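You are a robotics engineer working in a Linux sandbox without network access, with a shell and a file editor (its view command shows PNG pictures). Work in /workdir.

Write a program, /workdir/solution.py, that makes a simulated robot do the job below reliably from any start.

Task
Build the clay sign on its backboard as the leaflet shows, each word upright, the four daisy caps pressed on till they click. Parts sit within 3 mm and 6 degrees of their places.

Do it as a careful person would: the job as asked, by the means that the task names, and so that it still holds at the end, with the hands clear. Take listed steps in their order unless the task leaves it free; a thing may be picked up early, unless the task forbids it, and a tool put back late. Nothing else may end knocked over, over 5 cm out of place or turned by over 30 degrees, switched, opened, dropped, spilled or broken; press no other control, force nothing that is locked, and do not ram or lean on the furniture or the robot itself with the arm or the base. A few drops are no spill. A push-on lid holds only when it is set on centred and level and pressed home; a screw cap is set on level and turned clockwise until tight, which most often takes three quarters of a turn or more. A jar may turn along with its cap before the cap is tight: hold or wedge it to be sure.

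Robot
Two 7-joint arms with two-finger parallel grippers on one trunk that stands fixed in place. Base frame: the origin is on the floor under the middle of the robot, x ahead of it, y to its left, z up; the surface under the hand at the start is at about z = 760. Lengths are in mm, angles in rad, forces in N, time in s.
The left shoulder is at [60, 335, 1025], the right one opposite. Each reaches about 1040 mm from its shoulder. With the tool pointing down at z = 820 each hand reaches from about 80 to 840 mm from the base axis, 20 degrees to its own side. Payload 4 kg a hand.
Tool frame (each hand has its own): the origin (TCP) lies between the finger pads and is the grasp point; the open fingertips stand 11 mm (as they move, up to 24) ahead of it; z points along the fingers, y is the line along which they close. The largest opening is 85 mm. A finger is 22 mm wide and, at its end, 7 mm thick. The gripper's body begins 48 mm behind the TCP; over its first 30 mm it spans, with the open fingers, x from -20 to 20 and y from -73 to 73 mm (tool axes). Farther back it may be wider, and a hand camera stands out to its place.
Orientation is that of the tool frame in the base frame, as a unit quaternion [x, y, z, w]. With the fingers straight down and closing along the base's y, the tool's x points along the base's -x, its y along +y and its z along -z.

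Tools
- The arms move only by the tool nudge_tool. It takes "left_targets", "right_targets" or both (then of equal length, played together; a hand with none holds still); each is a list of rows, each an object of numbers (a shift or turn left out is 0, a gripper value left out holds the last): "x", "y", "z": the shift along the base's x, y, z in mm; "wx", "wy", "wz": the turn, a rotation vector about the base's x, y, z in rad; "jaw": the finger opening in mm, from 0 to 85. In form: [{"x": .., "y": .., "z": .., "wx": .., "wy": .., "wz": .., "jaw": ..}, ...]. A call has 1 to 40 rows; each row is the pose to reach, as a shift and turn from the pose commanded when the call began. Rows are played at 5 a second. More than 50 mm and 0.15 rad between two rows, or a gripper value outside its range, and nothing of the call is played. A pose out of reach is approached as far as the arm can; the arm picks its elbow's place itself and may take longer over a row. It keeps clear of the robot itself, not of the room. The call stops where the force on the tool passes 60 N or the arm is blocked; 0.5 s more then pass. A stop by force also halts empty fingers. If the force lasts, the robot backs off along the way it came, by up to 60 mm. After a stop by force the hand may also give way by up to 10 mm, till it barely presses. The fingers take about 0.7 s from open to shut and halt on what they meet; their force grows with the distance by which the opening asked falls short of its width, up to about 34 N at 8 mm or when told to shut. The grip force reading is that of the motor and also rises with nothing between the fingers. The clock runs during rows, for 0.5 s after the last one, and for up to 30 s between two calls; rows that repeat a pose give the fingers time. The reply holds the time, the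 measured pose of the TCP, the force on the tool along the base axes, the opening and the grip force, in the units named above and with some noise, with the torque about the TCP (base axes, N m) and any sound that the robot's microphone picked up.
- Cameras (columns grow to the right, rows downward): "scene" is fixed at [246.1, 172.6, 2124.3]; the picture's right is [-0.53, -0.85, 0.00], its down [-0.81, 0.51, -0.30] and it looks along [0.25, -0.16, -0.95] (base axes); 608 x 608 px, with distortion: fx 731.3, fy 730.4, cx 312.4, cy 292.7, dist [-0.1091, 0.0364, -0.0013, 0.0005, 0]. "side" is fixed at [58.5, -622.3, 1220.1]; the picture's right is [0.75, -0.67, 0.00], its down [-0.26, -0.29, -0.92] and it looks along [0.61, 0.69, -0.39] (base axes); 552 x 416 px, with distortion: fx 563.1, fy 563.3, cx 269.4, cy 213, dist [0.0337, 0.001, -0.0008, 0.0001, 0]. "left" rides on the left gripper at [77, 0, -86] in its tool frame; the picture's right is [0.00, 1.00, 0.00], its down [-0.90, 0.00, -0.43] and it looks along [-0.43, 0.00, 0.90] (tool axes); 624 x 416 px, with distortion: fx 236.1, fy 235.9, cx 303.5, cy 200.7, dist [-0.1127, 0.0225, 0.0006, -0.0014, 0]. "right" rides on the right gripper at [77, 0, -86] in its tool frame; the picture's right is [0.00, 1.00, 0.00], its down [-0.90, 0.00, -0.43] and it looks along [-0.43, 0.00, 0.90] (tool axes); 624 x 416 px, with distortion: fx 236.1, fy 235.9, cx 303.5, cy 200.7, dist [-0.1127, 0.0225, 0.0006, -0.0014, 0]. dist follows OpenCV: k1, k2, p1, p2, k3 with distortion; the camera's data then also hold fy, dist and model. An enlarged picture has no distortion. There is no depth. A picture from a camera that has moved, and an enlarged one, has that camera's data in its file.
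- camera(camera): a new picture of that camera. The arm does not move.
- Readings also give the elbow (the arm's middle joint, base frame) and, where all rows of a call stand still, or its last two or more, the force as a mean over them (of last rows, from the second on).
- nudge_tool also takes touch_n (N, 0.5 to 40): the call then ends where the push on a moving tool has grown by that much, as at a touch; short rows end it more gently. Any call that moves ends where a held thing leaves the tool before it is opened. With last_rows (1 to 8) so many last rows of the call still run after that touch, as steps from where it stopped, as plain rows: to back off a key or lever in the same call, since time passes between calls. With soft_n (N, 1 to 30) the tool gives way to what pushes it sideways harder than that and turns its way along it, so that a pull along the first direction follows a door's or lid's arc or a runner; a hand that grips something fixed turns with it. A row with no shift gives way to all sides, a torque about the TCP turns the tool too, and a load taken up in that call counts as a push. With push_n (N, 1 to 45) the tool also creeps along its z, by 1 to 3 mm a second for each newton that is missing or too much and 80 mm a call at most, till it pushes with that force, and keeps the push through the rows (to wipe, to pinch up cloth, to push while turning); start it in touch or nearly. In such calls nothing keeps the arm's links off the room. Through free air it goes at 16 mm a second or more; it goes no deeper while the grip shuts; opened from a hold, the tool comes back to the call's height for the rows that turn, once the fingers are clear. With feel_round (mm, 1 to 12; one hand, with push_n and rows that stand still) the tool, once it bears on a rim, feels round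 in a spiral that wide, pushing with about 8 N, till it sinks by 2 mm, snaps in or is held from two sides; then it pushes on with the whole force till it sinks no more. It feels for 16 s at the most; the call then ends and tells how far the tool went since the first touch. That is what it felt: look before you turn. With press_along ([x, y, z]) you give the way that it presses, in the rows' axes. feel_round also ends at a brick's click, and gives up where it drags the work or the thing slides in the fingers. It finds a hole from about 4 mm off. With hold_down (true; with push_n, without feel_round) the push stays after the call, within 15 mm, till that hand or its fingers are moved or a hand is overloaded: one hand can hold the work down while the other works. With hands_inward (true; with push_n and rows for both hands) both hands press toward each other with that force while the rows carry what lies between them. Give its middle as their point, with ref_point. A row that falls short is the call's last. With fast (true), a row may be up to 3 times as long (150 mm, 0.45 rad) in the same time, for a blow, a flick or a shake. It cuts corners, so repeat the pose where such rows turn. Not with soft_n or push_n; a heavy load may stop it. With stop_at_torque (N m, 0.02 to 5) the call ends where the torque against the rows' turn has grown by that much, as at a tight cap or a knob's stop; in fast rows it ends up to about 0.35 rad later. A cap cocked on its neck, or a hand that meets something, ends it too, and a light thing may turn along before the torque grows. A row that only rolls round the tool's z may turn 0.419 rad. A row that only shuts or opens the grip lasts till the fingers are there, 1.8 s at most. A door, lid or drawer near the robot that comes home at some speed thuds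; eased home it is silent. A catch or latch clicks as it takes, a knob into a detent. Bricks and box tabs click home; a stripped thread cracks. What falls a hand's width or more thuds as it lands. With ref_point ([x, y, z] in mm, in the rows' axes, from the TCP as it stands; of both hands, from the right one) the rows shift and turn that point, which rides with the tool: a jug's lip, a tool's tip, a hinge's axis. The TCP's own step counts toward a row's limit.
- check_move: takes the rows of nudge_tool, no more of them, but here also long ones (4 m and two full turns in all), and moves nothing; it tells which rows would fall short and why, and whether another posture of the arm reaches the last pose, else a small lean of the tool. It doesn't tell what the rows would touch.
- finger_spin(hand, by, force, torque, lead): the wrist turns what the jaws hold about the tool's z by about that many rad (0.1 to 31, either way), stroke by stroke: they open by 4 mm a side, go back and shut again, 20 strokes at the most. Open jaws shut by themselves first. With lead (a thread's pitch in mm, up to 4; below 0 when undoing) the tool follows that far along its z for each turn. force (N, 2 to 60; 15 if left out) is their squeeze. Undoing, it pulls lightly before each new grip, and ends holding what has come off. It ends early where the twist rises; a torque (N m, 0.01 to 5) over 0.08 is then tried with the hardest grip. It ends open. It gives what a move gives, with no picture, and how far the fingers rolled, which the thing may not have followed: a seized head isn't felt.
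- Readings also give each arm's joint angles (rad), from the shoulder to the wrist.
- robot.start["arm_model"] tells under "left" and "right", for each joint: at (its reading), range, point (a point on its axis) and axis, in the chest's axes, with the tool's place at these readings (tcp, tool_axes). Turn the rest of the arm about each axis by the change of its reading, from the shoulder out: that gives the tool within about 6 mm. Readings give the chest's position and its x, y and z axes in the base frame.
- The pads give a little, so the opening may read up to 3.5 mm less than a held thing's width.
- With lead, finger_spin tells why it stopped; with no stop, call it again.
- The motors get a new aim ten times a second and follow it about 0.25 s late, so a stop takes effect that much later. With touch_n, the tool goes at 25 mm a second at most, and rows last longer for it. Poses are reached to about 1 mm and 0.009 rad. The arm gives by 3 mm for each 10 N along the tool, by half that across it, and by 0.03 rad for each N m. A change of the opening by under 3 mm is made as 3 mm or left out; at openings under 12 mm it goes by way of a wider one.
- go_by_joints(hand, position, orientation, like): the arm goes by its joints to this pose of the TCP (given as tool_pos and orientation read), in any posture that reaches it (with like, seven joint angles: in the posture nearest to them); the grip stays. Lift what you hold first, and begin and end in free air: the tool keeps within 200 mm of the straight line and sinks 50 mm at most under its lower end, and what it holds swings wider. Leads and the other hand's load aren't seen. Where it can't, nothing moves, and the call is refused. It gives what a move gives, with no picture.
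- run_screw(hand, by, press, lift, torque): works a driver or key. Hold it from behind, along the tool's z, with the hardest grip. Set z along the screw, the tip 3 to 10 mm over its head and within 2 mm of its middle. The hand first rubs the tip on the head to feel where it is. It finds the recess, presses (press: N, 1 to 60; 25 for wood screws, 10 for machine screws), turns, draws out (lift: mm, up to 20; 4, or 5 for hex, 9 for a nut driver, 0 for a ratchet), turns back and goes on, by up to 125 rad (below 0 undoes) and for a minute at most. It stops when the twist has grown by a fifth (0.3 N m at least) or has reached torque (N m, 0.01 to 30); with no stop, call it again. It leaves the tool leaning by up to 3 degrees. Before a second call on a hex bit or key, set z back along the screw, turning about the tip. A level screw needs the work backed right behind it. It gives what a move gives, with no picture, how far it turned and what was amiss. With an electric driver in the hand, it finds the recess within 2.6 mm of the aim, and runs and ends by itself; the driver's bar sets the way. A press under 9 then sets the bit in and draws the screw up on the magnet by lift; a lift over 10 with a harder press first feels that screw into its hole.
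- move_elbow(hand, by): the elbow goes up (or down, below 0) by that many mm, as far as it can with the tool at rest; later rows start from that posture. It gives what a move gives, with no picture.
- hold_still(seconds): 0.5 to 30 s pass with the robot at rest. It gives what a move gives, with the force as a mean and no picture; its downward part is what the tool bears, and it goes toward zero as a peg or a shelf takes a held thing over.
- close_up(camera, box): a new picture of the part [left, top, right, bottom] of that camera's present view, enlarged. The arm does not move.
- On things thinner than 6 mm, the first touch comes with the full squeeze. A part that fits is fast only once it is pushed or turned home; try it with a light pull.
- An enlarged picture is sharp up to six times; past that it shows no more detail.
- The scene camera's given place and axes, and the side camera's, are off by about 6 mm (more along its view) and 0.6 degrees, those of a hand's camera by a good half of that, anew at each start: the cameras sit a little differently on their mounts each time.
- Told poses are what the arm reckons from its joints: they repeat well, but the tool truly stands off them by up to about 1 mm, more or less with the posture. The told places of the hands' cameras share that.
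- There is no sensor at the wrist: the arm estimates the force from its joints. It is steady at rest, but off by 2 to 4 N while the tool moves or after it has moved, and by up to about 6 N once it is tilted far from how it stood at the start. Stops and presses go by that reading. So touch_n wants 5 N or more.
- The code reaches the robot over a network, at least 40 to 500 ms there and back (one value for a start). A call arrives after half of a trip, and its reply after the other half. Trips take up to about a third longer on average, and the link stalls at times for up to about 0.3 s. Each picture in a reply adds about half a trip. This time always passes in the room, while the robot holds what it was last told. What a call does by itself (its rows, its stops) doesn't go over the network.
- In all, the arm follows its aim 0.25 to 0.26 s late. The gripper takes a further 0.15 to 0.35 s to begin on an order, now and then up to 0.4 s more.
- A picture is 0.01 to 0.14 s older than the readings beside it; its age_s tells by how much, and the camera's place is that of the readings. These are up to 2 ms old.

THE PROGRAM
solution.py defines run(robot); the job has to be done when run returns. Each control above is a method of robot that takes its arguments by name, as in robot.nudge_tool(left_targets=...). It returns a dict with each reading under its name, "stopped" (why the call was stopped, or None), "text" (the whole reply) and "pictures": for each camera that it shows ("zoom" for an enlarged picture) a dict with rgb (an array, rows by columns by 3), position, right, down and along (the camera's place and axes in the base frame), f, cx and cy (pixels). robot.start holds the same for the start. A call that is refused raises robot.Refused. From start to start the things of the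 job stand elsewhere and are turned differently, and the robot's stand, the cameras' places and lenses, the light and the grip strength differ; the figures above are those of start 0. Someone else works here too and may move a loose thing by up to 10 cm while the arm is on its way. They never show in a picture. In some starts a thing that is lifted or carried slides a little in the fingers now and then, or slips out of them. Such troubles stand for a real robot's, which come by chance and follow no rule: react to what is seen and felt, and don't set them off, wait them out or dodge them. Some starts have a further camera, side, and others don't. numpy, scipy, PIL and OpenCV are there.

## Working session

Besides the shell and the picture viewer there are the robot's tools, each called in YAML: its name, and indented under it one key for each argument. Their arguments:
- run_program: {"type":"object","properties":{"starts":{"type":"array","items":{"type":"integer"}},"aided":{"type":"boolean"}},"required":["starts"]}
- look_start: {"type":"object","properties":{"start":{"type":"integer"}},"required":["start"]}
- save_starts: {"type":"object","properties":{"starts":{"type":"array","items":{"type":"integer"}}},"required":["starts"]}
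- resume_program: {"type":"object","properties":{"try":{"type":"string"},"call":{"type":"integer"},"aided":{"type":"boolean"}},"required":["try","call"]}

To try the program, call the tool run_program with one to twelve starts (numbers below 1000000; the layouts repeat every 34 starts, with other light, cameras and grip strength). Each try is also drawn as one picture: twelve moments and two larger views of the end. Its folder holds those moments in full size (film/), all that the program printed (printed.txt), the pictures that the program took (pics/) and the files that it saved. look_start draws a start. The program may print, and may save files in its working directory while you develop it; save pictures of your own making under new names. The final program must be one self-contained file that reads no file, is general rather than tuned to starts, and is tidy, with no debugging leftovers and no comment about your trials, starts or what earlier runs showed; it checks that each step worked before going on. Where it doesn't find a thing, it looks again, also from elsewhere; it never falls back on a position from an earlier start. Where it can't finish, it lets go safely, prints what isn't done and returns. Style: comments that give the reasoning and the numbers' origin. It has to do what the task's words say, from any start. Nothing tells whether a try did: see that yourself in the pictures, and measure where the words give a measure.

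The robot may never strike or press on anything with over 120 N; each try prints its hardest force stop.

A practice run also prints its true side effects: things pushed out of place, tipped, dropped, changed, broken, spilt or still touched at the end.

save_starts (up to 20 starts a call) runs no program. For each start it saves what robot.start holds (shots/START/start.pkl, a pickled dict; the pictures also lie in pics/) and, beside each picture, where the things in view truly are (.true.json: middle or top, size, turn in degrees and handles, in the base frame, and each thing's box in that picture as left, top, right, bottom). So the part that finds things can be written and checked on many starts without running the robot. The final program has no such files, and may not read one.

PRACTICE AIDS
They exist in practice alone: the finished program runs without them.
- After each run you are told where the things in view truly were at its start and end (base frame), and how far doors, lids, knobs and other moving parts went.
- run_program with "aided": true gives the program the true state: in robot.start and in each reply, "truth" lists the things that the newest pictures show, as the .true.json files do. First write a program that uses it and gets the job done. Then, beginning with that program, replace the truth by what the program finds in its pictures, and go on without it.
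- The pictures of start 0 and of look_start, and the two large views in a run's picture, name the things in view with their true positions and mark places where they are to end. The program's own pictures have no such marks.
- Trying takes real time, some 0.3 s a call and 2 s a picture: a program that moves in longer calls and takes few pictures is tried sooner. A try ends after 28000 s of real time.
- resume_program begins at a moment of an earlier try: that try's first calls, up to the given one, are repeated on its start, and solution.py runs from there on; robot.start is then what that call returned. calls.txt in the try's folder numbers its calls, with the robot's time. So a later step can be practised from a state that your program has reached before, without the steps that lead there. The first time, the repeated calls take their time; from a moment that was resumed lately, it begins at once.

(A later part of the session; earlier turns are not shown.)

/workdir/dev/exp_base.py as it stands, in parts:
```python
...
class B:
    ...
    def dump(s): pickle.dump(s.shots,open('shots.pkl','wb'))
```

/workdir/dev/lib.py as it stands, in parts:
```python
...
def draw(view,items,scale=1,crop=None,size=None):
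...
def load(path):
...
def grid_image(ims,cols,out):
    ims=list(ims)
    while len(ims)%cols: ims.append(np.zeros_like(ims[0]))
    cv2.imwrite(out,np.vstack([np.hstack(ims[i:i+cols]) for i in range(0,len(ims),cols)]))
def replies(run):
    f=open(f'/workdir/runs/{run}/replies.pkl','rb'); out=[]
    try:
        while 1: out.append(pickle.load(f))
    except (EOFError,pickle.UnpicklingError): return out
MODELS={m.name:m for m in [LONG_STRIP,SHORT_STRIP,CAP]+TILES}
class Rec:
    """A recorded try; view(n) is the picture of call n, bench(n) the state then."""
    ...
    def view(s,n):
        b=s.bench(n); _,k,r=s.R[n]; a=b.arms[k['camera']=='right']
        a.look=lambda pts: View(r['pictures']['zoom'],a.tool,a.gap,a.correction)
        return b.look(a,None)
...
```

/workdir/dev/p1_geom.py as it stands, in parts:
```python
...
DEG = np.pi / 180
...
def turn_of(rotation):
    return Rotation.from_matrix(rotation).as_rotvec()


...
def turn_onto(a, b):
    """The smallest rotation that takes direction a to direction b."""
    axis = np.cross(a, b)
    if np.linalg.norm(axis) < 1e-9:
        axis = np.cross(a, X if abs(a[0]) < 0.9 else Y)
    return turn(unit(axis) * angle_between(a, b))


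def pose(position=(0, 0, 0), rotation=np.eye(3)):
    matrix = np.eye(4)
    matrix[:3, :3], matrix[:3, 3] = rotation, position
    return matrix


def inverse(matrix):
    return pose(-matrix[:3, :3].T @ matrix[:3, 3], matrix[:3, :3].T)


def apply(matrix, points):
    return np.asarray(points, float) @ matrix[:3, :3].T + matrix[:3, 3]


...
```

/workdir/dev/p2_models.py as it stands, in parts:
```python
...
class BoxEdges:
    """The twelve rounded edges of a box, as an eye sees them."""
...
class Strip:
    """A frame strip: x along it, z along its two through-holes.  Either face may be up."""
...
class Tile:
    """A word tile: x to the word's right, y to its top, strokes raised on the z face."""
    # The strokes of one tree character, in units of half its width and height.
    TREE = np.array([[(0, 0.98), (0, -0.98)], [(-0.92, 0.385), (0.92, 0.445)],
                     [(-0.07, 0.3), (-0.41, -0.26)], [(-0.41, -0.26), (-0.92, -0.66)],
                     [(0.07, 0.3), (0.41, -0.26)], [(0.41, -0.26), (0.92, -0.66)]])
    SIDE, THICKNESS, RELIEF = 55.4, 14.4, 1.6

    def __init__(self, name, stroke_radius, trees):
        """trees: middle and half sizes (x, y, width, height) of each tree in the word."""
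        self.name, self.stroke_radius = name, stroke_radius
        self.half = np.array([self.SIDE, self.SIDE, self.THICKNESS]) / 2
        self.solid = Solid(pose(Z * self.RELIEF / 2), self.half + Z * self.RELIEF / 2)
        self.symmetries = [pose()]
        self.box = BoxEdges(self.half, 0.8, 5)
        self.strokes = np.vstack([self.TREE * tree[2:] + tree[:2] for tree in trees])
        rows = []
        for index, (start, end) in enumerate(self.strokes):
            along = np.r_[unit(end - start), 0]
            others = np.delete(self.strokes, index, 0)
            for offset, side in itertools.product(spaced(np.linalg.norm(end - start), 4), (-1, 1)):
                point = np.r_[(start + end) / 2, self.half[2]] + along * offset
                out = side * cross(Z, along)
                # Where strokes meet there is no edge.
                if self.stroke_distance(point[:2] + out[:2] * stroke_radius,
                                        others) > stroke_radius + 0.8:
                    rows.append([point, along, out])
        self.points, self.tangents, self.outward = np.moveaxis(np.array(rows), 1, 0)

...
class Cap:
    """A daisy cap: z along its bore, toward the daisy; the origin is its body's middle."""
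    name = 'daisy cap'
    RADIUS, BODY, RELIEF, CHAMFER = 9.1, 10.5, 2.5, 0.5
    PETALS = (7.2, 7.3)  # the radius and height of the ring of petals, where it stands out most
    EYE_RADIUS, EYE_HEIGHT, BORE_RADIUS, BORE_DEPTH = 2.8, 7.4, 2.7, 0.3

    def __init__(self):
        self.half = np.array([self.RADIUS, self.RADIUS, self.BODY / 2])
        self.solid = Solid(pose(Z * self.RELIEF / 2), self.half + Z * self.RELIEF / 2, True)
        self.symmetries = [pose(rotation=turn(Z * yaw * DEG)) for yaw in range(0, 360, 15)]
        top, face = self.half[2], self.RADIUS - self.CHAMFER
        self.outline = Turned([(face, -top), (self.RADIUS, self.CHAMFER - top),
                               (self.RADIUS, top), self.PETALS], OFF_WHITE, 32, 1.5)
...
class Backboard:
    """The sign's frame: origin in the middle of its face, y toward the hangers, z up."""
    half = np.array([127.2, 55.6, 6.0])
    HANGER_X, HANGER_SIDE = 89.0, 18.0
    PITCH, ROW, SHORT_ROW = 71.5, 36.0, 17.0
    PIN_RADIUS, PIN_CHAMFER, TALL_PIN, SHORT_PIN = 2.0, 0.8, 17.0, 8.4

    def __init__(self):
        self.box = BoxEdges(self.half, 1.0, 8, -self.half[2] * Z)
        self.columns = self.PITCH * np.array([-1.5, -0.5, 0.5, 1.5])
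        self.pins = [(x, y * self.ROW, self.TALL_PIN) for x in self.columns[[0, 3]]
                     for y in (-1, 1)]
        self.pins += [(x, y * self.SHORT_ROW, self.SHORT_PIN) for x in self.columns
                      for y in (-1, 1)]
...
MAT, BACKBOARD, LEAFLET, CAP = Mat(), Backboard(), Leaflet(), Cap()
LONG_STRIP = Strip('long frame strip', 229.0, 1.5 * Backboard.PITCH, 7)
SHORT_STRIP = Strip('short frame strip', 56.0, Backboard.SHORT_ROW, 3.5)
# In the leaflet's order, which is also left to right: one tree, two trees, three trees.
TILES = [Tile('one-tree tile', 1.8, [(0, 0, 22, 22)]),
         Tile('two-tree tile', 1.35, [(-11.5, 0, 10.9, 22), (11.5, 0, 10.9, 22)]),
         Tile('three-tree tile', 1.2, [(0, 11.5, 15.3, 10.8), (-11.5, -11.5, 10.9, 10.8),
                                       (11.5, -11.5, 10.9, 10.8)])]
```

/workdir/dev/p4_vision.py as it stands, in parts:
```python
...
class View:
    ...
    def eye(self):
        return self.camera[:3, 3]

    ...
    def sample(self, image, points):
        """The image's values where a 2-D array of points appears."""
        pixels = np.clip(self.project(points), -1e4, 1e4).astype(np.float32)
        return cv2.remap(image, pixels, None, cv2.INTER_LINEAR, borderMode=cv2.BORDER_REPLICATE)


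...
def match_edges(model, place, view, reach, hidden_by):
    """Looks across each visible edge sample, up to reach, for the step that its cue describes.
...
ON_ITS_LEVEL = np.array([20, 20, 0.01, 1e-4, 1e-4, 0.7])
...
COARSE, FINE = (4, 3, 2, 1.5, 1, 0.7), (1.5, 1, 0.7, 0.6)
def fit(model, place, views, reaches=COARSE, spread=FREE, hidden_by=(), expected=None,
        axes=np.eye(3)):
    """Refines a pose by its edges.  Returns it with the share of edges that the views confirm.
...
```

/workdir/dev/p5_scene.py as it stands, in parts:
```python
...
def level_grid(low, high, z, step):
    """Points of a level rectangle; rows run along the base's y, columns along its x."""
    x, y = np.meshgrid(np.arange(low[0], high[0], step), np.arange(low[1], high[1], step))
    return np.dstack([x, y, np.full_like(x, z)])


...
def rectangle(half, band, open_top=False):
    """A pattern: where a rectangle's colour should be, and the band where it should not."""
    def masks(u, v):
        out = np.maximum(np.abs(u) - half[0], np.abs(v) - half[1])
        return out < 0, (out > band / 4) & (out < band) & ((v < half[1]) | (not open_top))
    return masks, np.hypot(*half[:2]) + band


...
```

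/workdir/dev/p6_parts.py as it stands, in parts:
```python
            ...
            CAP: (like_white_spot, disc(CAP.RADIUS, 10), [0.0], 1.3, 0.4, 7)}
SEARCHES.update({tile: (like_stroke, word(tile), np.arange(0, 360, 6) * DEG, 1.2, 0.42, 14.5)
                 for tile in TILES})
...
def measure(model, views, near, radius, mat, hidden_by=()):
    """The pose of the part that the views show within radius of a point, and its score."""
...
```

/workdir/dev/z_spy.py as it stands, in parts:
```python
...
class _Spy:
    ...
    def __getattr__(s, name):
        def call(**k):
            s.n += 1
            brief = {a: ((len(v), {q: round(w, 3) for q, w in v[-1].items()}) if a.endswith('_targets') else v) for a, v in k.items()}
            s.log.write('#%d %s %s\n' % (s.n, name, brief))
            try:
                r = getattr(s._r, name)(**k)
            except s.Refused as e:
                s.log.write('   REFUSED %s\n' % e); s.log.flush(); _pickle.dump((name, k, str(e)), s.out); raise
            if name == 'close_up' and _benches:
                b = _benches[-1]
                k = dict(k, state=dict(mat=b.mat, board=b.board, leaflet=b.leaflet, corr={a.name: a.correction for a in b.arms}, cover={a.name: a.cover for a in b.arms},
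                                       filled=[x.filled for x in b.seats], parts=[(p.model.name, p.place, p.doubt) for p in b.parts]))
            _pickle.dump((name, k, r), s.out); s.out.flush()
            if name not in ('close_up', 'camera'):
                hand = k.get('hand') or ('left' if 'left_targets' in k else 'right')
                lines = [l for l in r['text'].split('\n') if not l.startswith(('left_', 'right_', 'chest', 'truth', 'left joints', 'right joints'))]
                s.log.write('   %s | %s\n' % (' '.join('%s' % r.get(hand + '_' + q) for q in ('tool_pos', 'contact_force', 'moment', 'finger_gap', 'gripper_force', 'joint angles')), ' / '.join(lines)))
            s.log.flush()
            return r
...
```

```bash
cd /workdir; sed -i 's/half = np.array(\[127.2, 55.6, 6.0\])/half = np.array([127.6, 55.9, 6.0])/' dev/p2_models.py; cat > /tmp/t19.py <<'EOF'
import sys,re; sys.path.insert(0,'/workdir/dev')
from lib import *
for run in ('009_start4','009_start2'):
    R=replies(run)
    r=Rec(run); st=r.state0
    print(run,*[(st['corr'][h][:3,3],turn_of(st['corr'][h][:3,:3])/DEG) for h in ('left','right')],st['board'][:3,3])
    ns_=[i for i,(n,k,_) in enumerate(R[:34]) if n=='close_up']
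    acc={}; ims=[]
    for n in ns_:
        v=r.view(n); b,_=fit(BACKBOARD,st['board'],[v],FINE,(1,1,.01,1e-4,1e-4,.01))
        P,A,off,sure,px=match_edges(BACKBOARD,b,v,0.8,())
        l=apply(inverse(b),P); a=A@b[:3,:3]
        for p,o,s,q in zip(l,off,sure,a):
            if s<0.6: continue
            k=('pin '+('top ' if p[2]>7 else '')+('tall' if abs(p[1])>30 else 'short')) if abs(p[0])<115 and abs(p[1])<45 else ('end' if abs(p[0])>126 else 'side')+(' top' if p[2]>-6 else ' foot')
            acc.setdefault(k,[]).append(o)
        g=apply(b,level_grid((-130,40),(130,90),-9,0.25)); ims.append(v.sample(v.rgb,g)[::-1,:,::-1].astype(np.uint8))
    print({k:(len(x),round(float(np.median(x)),2)) for k,x in acc.items()})
for im in ims:
    for x in (-80,80): cv2.rectangle(im,(int((x-9+130)*4),int((90-56-18)*4)),(int((x+9+130)*4),int((90-56)*4)),(255,0,255),1)
grid_image(ims[:4],1,'/tmp/a.png')
r=Rec('009_start4'); L=open('/workdir/runs/009_start4/log.txt').read().split('\n'); pics=[]
for l in L:
    if l.startswith('#') and 'close_up' in l: pics.append(int(l[1:].split()[0]))
    if l.startswith('>> PLAN'):
        m=[x for x in MODELS.values() if x.name in l.split('[')[0]][0]; pos=np.array(l.split('[')[1].split(']')[0].split(),float)
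        vs=[r.view(n) for n in pics[-3:]]; p,s=measure(m,vs,pos,24,r.state0['mat']); acc={}
        for v in vs:
            q,_=fit(m,p,[v],FINE,(.3,.3,.05,1e-3,1e-3,.003)); P,A,off,sure,px=match_edges(m,q,v,0.8,()); l_=apply(inverse(q),P)
            for a,o,s_ in zip(l_,off,sure):
                if s_<0.6: continue
                if m is CAP: k='r%.0f z%.0f'%(np.hypot(*a[:2]),np.round(a[2]/5)*5)
                else: k='end' if abs(a[0])>m.half[0]-.9 else 'side' if abs(a[1])>m.half[1]-.9 else 'inner'
                acc.setdefault(k,[]).append(o)
        print(m.name[:9],p[:3,3],'%.2f'%s,{k:round(float(np.median(x)),2) for k,x in sorted(acc.items()) if len(x)>8})
EOF
python3 /tmp/t19.py
```

```text
009_start4 (array([-3.77,  2.51,  2.4 ]), array([ 0.18,  0.09, -0.01])) (array([ 3.3 , -1.65, -0.41]), array([-0.21,  0.36, -0.42])) [479.73 -39.58 780.94]
{'side top': (355, 0.04), 'end top': (176, 0.08), 'pin tall': (331, 0.12), 'pin top tall': (345, 0.15), 'pin short': (957, 0.17), 'pin top short': (506, -0.06), 'side foot': (187, -0.14), 'end foot': (84, 0.05)}
009_start2 (array([-1.92, -1.64, -7.13]), array([ 0.21, -0.04, -0.01])) (array([1.3 , 1.55, 0.21]), array([-0.  , -0.12, -0.07])) [580.12  59.77 780.83]
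{'side top': (392, 0.06), 'end top': (173, 0.12), 'pin tall': (343, 0.11), 'pin top tall': (365, 0.16), 'pin short': (942, 0.15), 'pin top short': (478, -0.07), 'side foot': (150, -0.08), 'end foot': (84, 0.2)}
long fram [593.01 -39.7  773.6 ] 0.96 {'end': -0.17, 'inner': -0.05, 'side': -0.05}
long fram [640.59 -44.61 773.53] 0.95 {'end': -0.22, 'inner': -0.02, 'side': -0.05}
short fra [ 603.14 -325.84  773.6 ] 0.97 {'end': -0.11, 'inner': 0.05, 'side': -0.06}
short fra [ 556.41 -282.65  773.5 ] 0.96 {'end': -0.07, 'inner': 0.04, 'side': -0.03}
short fra [ 379.19 -142.3   773.61] 0.97 {'end': -0.09, 'inner': 0.05, 'side': -0.05}
short fra [ 543.86 -219.83  773.61] 0.90 {'end': -0.14, 'inner': 0.05, 'side': -0.04}
one-tree  [499.82 153.01 777.73] 0.92 {'end': -0.06, 'inner': 0.08, 'side': 0.05}
two-tree  [636.05 143.03 777.7 ] 0.96 {'end': 0.03, 'inner': 0.06, 'side': 0.0}
three-tre [390.9  208.31 777.26] 0.96 {'end': 0.06, 'inner': 0.04, 'side': -0.02}
daisy cap [ 664.04 -243.92  775.19] 0.95 {'r3 z5': 0.11, 'r9 z-5': -0.04, 'r9 z0': -0.03, 'r9 z5': -0.06}
daisy cap [ 357.38 -329.9   765.86] 0.88 {'r3 z5': 0.12, 'r9 z-5': -0.05, 'r9 z0': -0.01, 'r9 z5': -0.02}
daisy cap [ 442.8  -327.81  775.  ] 0.90 {'r3 z5': 0.12, 'r9 z-5': -0.05, 'r9 z0': -0.02, 'r9 z5': -0.03}
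daisy cap [ 458.91 -293.66  774.92] 0.91 {'r3 z5': 0.11, 'r9 z-5': -0.04, 'r9 z0': -0.03, 'r9 z5': -0.05}
```

View /tmp/a.png

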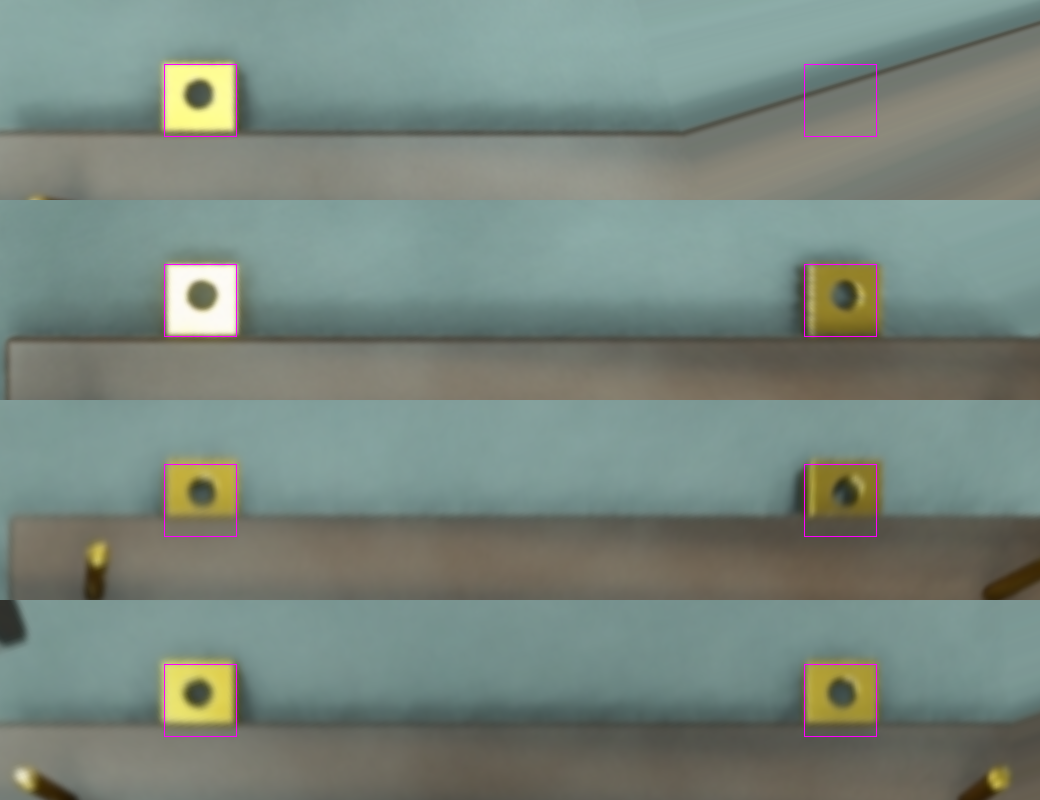

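```bash
cd /workdir; sed -i 's/HANGER_X, HANGER_SIDE = 89.0, 18.0/HANGER_X, HANGER_SIDE = 80.0, 18.0/; s/half = np.array(\[127.6, 55.9, 6.0\])/half = np.array([127.7, 55.9, 6.0])/; s/2.0, 0.8, 17.0, 8.4/2.1, 0.8, 17.1, 8.3/' dev/p2_models.py; cat > /tmp/t20.py <<'EOF'
import sys,re; sys.path.insert(0,'/workdir/dev')
from lib import *
from scipy.optimize import minimize
data=[]
for run in ('009_start4','009_start2'):
    r=Rec(run); L=open(f'/workdir/runs/{run}/log.txt').read().split('\n'); pics=[]
    for l in L:
        if l.startswith('#') and 'close_up' in l: pics.append(int(l[1:].split()[0]))
        if l.startswith('>> PLAN'):
            m=[x for x in MODELS.values() if x.name in l.split('[')[0]][0]; pos=np.array(l.split('[')[1].split(']')[0].split(),float)
            if m is CAP or m in TILES:
                vs=[r.view(n) for n in pics[-3:]]; p,s=measure(m,vs,pos,24,r.state0['mat'])
                if p[2,2]>0.998 and p[2,3]>772: data.append((m,p,vs,r.state0['mat'][2,3]))
pickle.dump([(m.name,p,vs,z) for m,p,vs,z in data],open('/tmp/fitdata.pkl','wb')) if 0 else 0
ims=[]
for m,p,vs,z in data:
    q=pose((*p[:2,3],z+m.half[2]),turn_onto(p[:3,2],Z)@p[:3,:3]); q,s=fit(m,q,vs,FINE,ON_ITS_LEVEL); acc={}
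    for v in vs:
        P,A,off,sure,px=match_edges(m,q,v,1.2,()); l_=apply(inverse(q),P); a_=A@q[:3,:3]
        for a,o,s_,d in zip(l_,off,sure,a_):
            if s_<0.6: continue
            up='+' if d[2]>0.25 else '-' if d[2]<-.25 else '0'
            if m is CAP: k='r%.0fz%.0f'%(np.hypot(*a[:2]),np.round(a[2]/2.5)*2.5)+up
            else: k=('rim z%.0f'%(np.round(a[2]/7)*7) if np.abs(a[:2]).max()>m.half[1]-.9 else 'stroke')+up
            acc.setdefault(k,[]).append(o)
    print(m.name[:5],'%.1f %.2f'%(p[2,3]-q[2,3],s),' '.join('%s:%.2f'%(k,np.median(x)) for k,x in sorted(acc.items()) if len(x)>7))
    if len(ims)<2 and m in TILES or m is CAP and len(ims)<6: ims+= [draw(v,[(m,q)],crop=(q[:3,3],14 if m is CAP else 42),size=480) for v in vs[::2]]
grid_image(ims,3,'/tmp/a.png')
EOF
python3 /tmp/t20.py; grep -h -A12 '"word tile"' shots/4/pics/*scene.true.json | tr -d ' \n' | cut -c1-400
```

```text
one-t 1.5 0.68 rim z-7-:0.11 rim z-70:-0.43 rim z7+:0.56 rim z7-:-0.15 rim z70:-0.16 stroke+:0.58 stroke-:-0.45 stroke0:0.12
two-t 1.5 0.69 rim z-7-:0.24 rim z-70:0.20 rim z7+:0.60 rim z7-:-0.32 rim z70:-0.15 stroke+:0.55 stroke-:-0.46 stroke0:0.07
three 1.1 0.83 rim z-7-:0.15 rim z-70:0.06 rim z7+:0.44 rim z7-:-0.12 rim z70:0.20 stroke+:0.48 stroke-:-0.40 stroke0:0.05
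daisy 1.0 0.84 r3z8+:0.49 r3z8-:-0.18 r3z80:0.12 r9z-5-:-0.28 r9z-50:-0.25 r9z20:0.00 r9z5+:0.29 r9z5-:-0.31 r9z50:-0.01
daisy 0.8 0.83 r3z8+:0.38 r3z8-:-0.09 r3z80:0.06 r9z-5-:-0.21 r9z-50:-0.09 r9z20:0.00 r9z5+:0.21 r9z5-:-0.20 r9z50:-0.03
daisy 0.7 0.86 r3z8+:0.40 r3z8-:-0.13 r3z80:0.00 r9z-5-:-0.30 r9z-50:-0.14 r9z20:-0.03 r9z5+:0.21 r9z5-:-0.29 r9z50:0.01
two-t 1.7 0.65 rim z-7-:0.08 rim z-70:0.30 rim z7+:0.53 rim z7-:-0.11 rim z70:-0.14 stroke+:0.37 stroke-:-0.30 stroke0:0.06
three 1.8 0.68 rim z-7-:0.11 rim z-70:-0.44 rim z7+:0.59 rim z7-:-0.18 rim z70:-0.05 stroke+:0.55 stroke-:-0.56 stroke0:0.02
daisy 0.8 0.89 r3z8+:0.34 r3z8-:-0.07 r3z80:0.10 r9z-5-:-0.23 r9z-50:-0.13 r9z20:0.03 r9z5+:0.12 r9z5-:-0.20 r9z50:-0.03
daisy 0.9 0.83 r3z8+:0.42 r3z8-:-0.16 r3z80:0.01 r9z-5-:-0.32 r9z-50:-0.23 r9z20:-0.01 r9z5+:0.24 r9z5-:-0.34 r9z50:-0.03
daisy 0.8 0.86 r3z8+:0.37 r3z8-:-0.14 r3z80:0.10 r9z-5-:-0.21 r9z-50:-0.18 r9z20:-0.02 r9z5+:0.15 r9z5-:-0.26 r9z50:0.00
daisy 0.8 0.87 r3z8+:0.42 r3z8-:-0.17 r3z80:0.09 r9z-5-:-0.30 r9z-50:-0.11 r9z20:0.01 r9z5+:0.22 r9z5-:-0.32 r9z50:-0.01
{"time_s":0.0,"things":[{"name":"longframestrip","centre":[593.0,-40.0,773.0],"size":[229.0,14.0,9.0],"yaw":-89.0,"tilt":0,"foot_top_z":[769.0,778.0],"box":[207,217,301,247]},{"name":"longframestrip","centre":[641.0,-45.0,773.0],"size":[229.0,14.0,9.0],"yaw":-91.0,"tilt":0,"foot_top_z":[769.0,778.0],"box":[190,193,297,221]},{"name":"shortframestrip","centre":[556.0,-283.0,773.0],"size":[14.0,56.0,
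```

View /tmp/a.png

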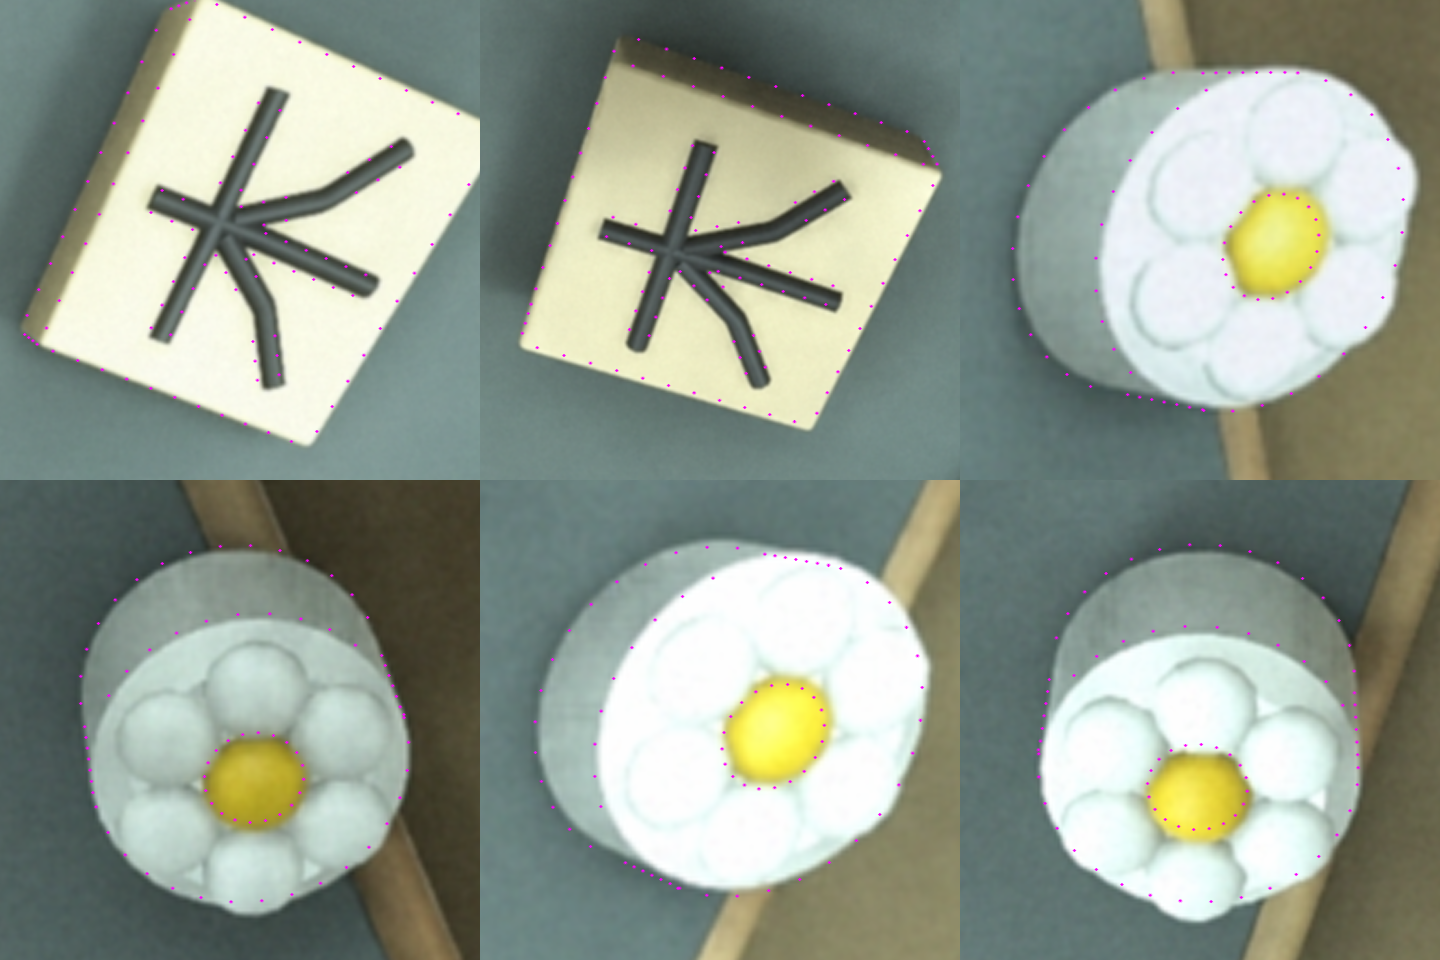

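```bash
cd /workdir; cat > /tmp/t21.py <<'EOF'
exec(open('/tmp/t20.py').read().split('pickle.dump')[0])
def cost(m,p,vs,z):
    q=pose((*p[:2,3],z+m.half[2]),turn_onto(p[:3,2],Z)@p[:3,:3]); q,s=fit(m,q,vs,(1.5,1,.8),ON_ITS_LEVEL); c=[]
    for v in vs:
        P,A,off,sure,px=match_edges(m,q,v,1.0,()); c.append((sure*np.exp(-.5*(off/.3)**2)).mean())
    return -np.mean(c)
def tile(m,x):
    Tile.SIDE,Tile.THICKNESS=x[:2]; t=Tile.__new__(Tile); t.__dict__.update(m.__dict__)
    t.half=np.array([x[0],x[0],x[1]])/2; t.box=BoxEdges(t.half,abs(x[2]),5); t.points=m.points.copy(); t.points[:,2]=t.half[2]+x[3]; return t
D=[d for d in data if d[0] in TILES]
f=lambda x: np.mean([cost(tile(m,x),p,vs,z) for m,p,vs,z in D])
x0=np.array([55.2,15.6,.8,0]); r=minimize(f,x0,method='Nelder-Mead',options=dict(maxfev=120,initial_simplex=np.vstack([x0,x0+np.eye(4)*.4]))); print('tile',r.x,r.fun,f([55.4,14.4,.8,0]))
def cap(x):
    Cap.RADIUS,Cap.BODY,Cap.CHAMFER,Cap.EYE_RADIUS,Cap.EYE_HEIGHT=x[:5]; Cap.PETALS=tuple(x[5:7]); return Cap()
D=[d for d in data if d[0] is CAP]
f=lambda x: np.mean([cost(cap(x),p,vs,z) for m,p,vs,z in D])
x0=np.array([9.05,11.2,.9,2.9,7.9,7.2,7.6]); r=minimize(f,x0,method='Nelder-Mead',options=dict(maxfev=220,initial_simplex=np.vstack([x0,x0+np.eye(7)*.25]))); print('cap',r.x,r.fun,f([9.1,10.5,.5,2.8,7.4,7.2,7.3]))
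EOF
time python3 /tmp/t21.py; python3 - <<'EOF'
import json,glob
for f in glob.glob('/workdir/shots/4/pics/*scene.true.json'):
    for t in json.load(open(f))['things']:
        if t['name'][:4] in('word','dais'): print(t['name'],t['size'],t['foot_top_z'])
EOF
```

```text
tile [55.2  15.85  0.69  0.21] -0.8772586276226567 -0.48780529190358835
cap [ 9.04 11.3   1.31  2.93  7.81  7.16  7.52] -0.8911985665327885 -0.7267619159438719
word tile [55.0, 55.0, 16.0] [769.0, 785.0]
word tile [55.0, 55.0, 16.0] [769.0, 785.0]
word tile [55.0, 55.0, 16.0] [769.0, 785.0]
daisy cap [18.0, 18.0, 13.0] [760.0, 773.0]
daisy cap [18.0, 18.0, 13.0] [769.0, 782.0]
daisy cap [18.0, 18.0, 13.0] [769.0, 782.0]
daisy cap [18.0, 18.0, 13.0] [769.0, 782.0]
real	1m39.810s
user	1m32.664s
sys	0m0.735s
```

```bash
cd /workdir; python3 - <<'EOF'
p='dev/p2_models.py'; s=open(p).read()
s=s.replace("SIDE, THICKNESS, RELIEF = 55.4, 14.4, 1.6","SIDE, THICKNESS, RELIEF = 55.2, 16.0, 1.8")
s=s.replace("self.box = BoxEdges(self.half, 0.8, 5)","self.box = BoxEdges(self.half, 0.7, 5)")
s=s.replace("RADIUS, BODY, RELIEF, CHAMFER = 9.1, 10.5, 2.5, 0.5","RADIUS, BODY, RELIEF, CHAMFER = 9.05, 11.3, 1.7, 1.2")
s=s.replace("PETALS = (7.2, 7.3)","PETALS = (7.2, 7.5)")
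s=s.replace("EYE_RADIUS, EYE_HEIGHT, BORE_RADIUS, BORE_DEPTH = 2.8, 7.4, 2.7, 0.3","EYE_RADIUS, EYE_HEIGHT, BORE_RADIUS, BORE_DEPTH = 2.9, 7.8, 2.7, 0.3")
s=s.replace("Strip('long frame strip', 229.0,","Strip('long frame strip', 228.6,").replace("Strip('short frame strip', 56.0,","Strip('short frame strip', 55.8,")
open(p,'w').write(s)
p='dev/p6_parts.py'; s=open(p).read()
s=s.replace("1.2, 0.42, 14.5)","1.2, 0.42, 16)")
open(p,'w').write(s)
EOF
python3 /tmp/t10.py dais | cut -c1-130; python3 /tmp/t10.py word | cut -c1-130 | head -8
```

```text
006_start1/sh (844.0, -190.0, 769.0) dai err [ 0.84 -0.78 -1.25] tilt 153.9/150 score 0.84 [0.75 0.83 0.89] 0.5s
006_start18/s (667.0, -354.0, 769.0) dai err [-0.65 -0.35 -1.92] tilt 87.2/90 score 0.78 [0.75 0.76 0.84] 0.5s
007_start33/s (827.0, -138.0, 770.0) dai err [1.   0.33 1.2 ] tilt 33.3/34 score 0.83 [0.73 0.87 0.79] 0.5s
008_start0/sh (796.0, -229.0, 766.0) dai err [ 0.72  0.11 -0.48] tilt 175.7/180 score 0.93 [0.91 0.93 0.95] 0.5s
008_start28/s (728.0, -295.0, 770.0) dai err [ 0.37 -0.97 -0.78] tilt 28.3/29 score 0.91 [0.83 0.98 0.96] 0.6s
008_start31/s (553.0, -272.0, 766.0) dai err [ 0.35 -0.6  -0.93] tilt 176.4/180 score 0.89 [0.84 0.86 0.96] 0.5s
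008_start31/s (333.0, 4.0, 766.0) dai err [ 0.84 -0.52 -0.9 ] tilt 177.2/180 score 0.88 [0.83 0.88 0.93] 0.5s
008_start31/s (503.0, -267.0, 766.0) dai err [ 0.76 -0.68 -1.09] tilt 176.5/180 score 0.90 [0.84 0.91 0.95] 0.6s
006_start18/s (363.0, 23.0, 774.0) thr err [-1.15  0.35 -0.07] tilt 14.5/14 score 0.94 [0.9  0.97 0.95] 6.8s
007_start33/s (517.0, 86.0, 776.0) thr err [ 0.2  -0.26 -0.48] tilt 13.2/13 score 0.97 [0.97 0.98 0.96] 4.7s
007_start33/s (535.0, 202.0, 777.0) one err [ 0.55 -0.11 -0.16] tilt 0.3/0 score 0.95 [0.96 0.96 0.93] 4.5s
008_start0/sh (602.0, 330.0, 777.0) one err [-0.52  0.36 -0.5 ] tilt 0.4/0 score 0.90 [0.93 0.83 0.94] 5.4s
008_start0/sh (727.0, 269.0, 777.0) two err [-0.73  0.3  -0.51] tilt 0.3/0 score 0.94 [0.98 0.89 0.94] 5.9s
008_start28/s (526.0, 242.0, 777.0) one err [-0.36 -0.67 -0.89] tilt 0.7/0 score 0.94 [0.94 0.93 0.95] 5.8s
008_start28/s (684.0, 146.0, 777.0) two err [ 0.37 -0.84 -0.86] tilt 0.1/0 score 0.92 [0.94 0.86 0.94] 5.8s
008_start31/s (609.0, 354.0, 777.0) one err [ 0.2   0.41 -0.45] tilt 0.4/0 score 0.93 [0.93 0.94 0.89] 5.8s
```

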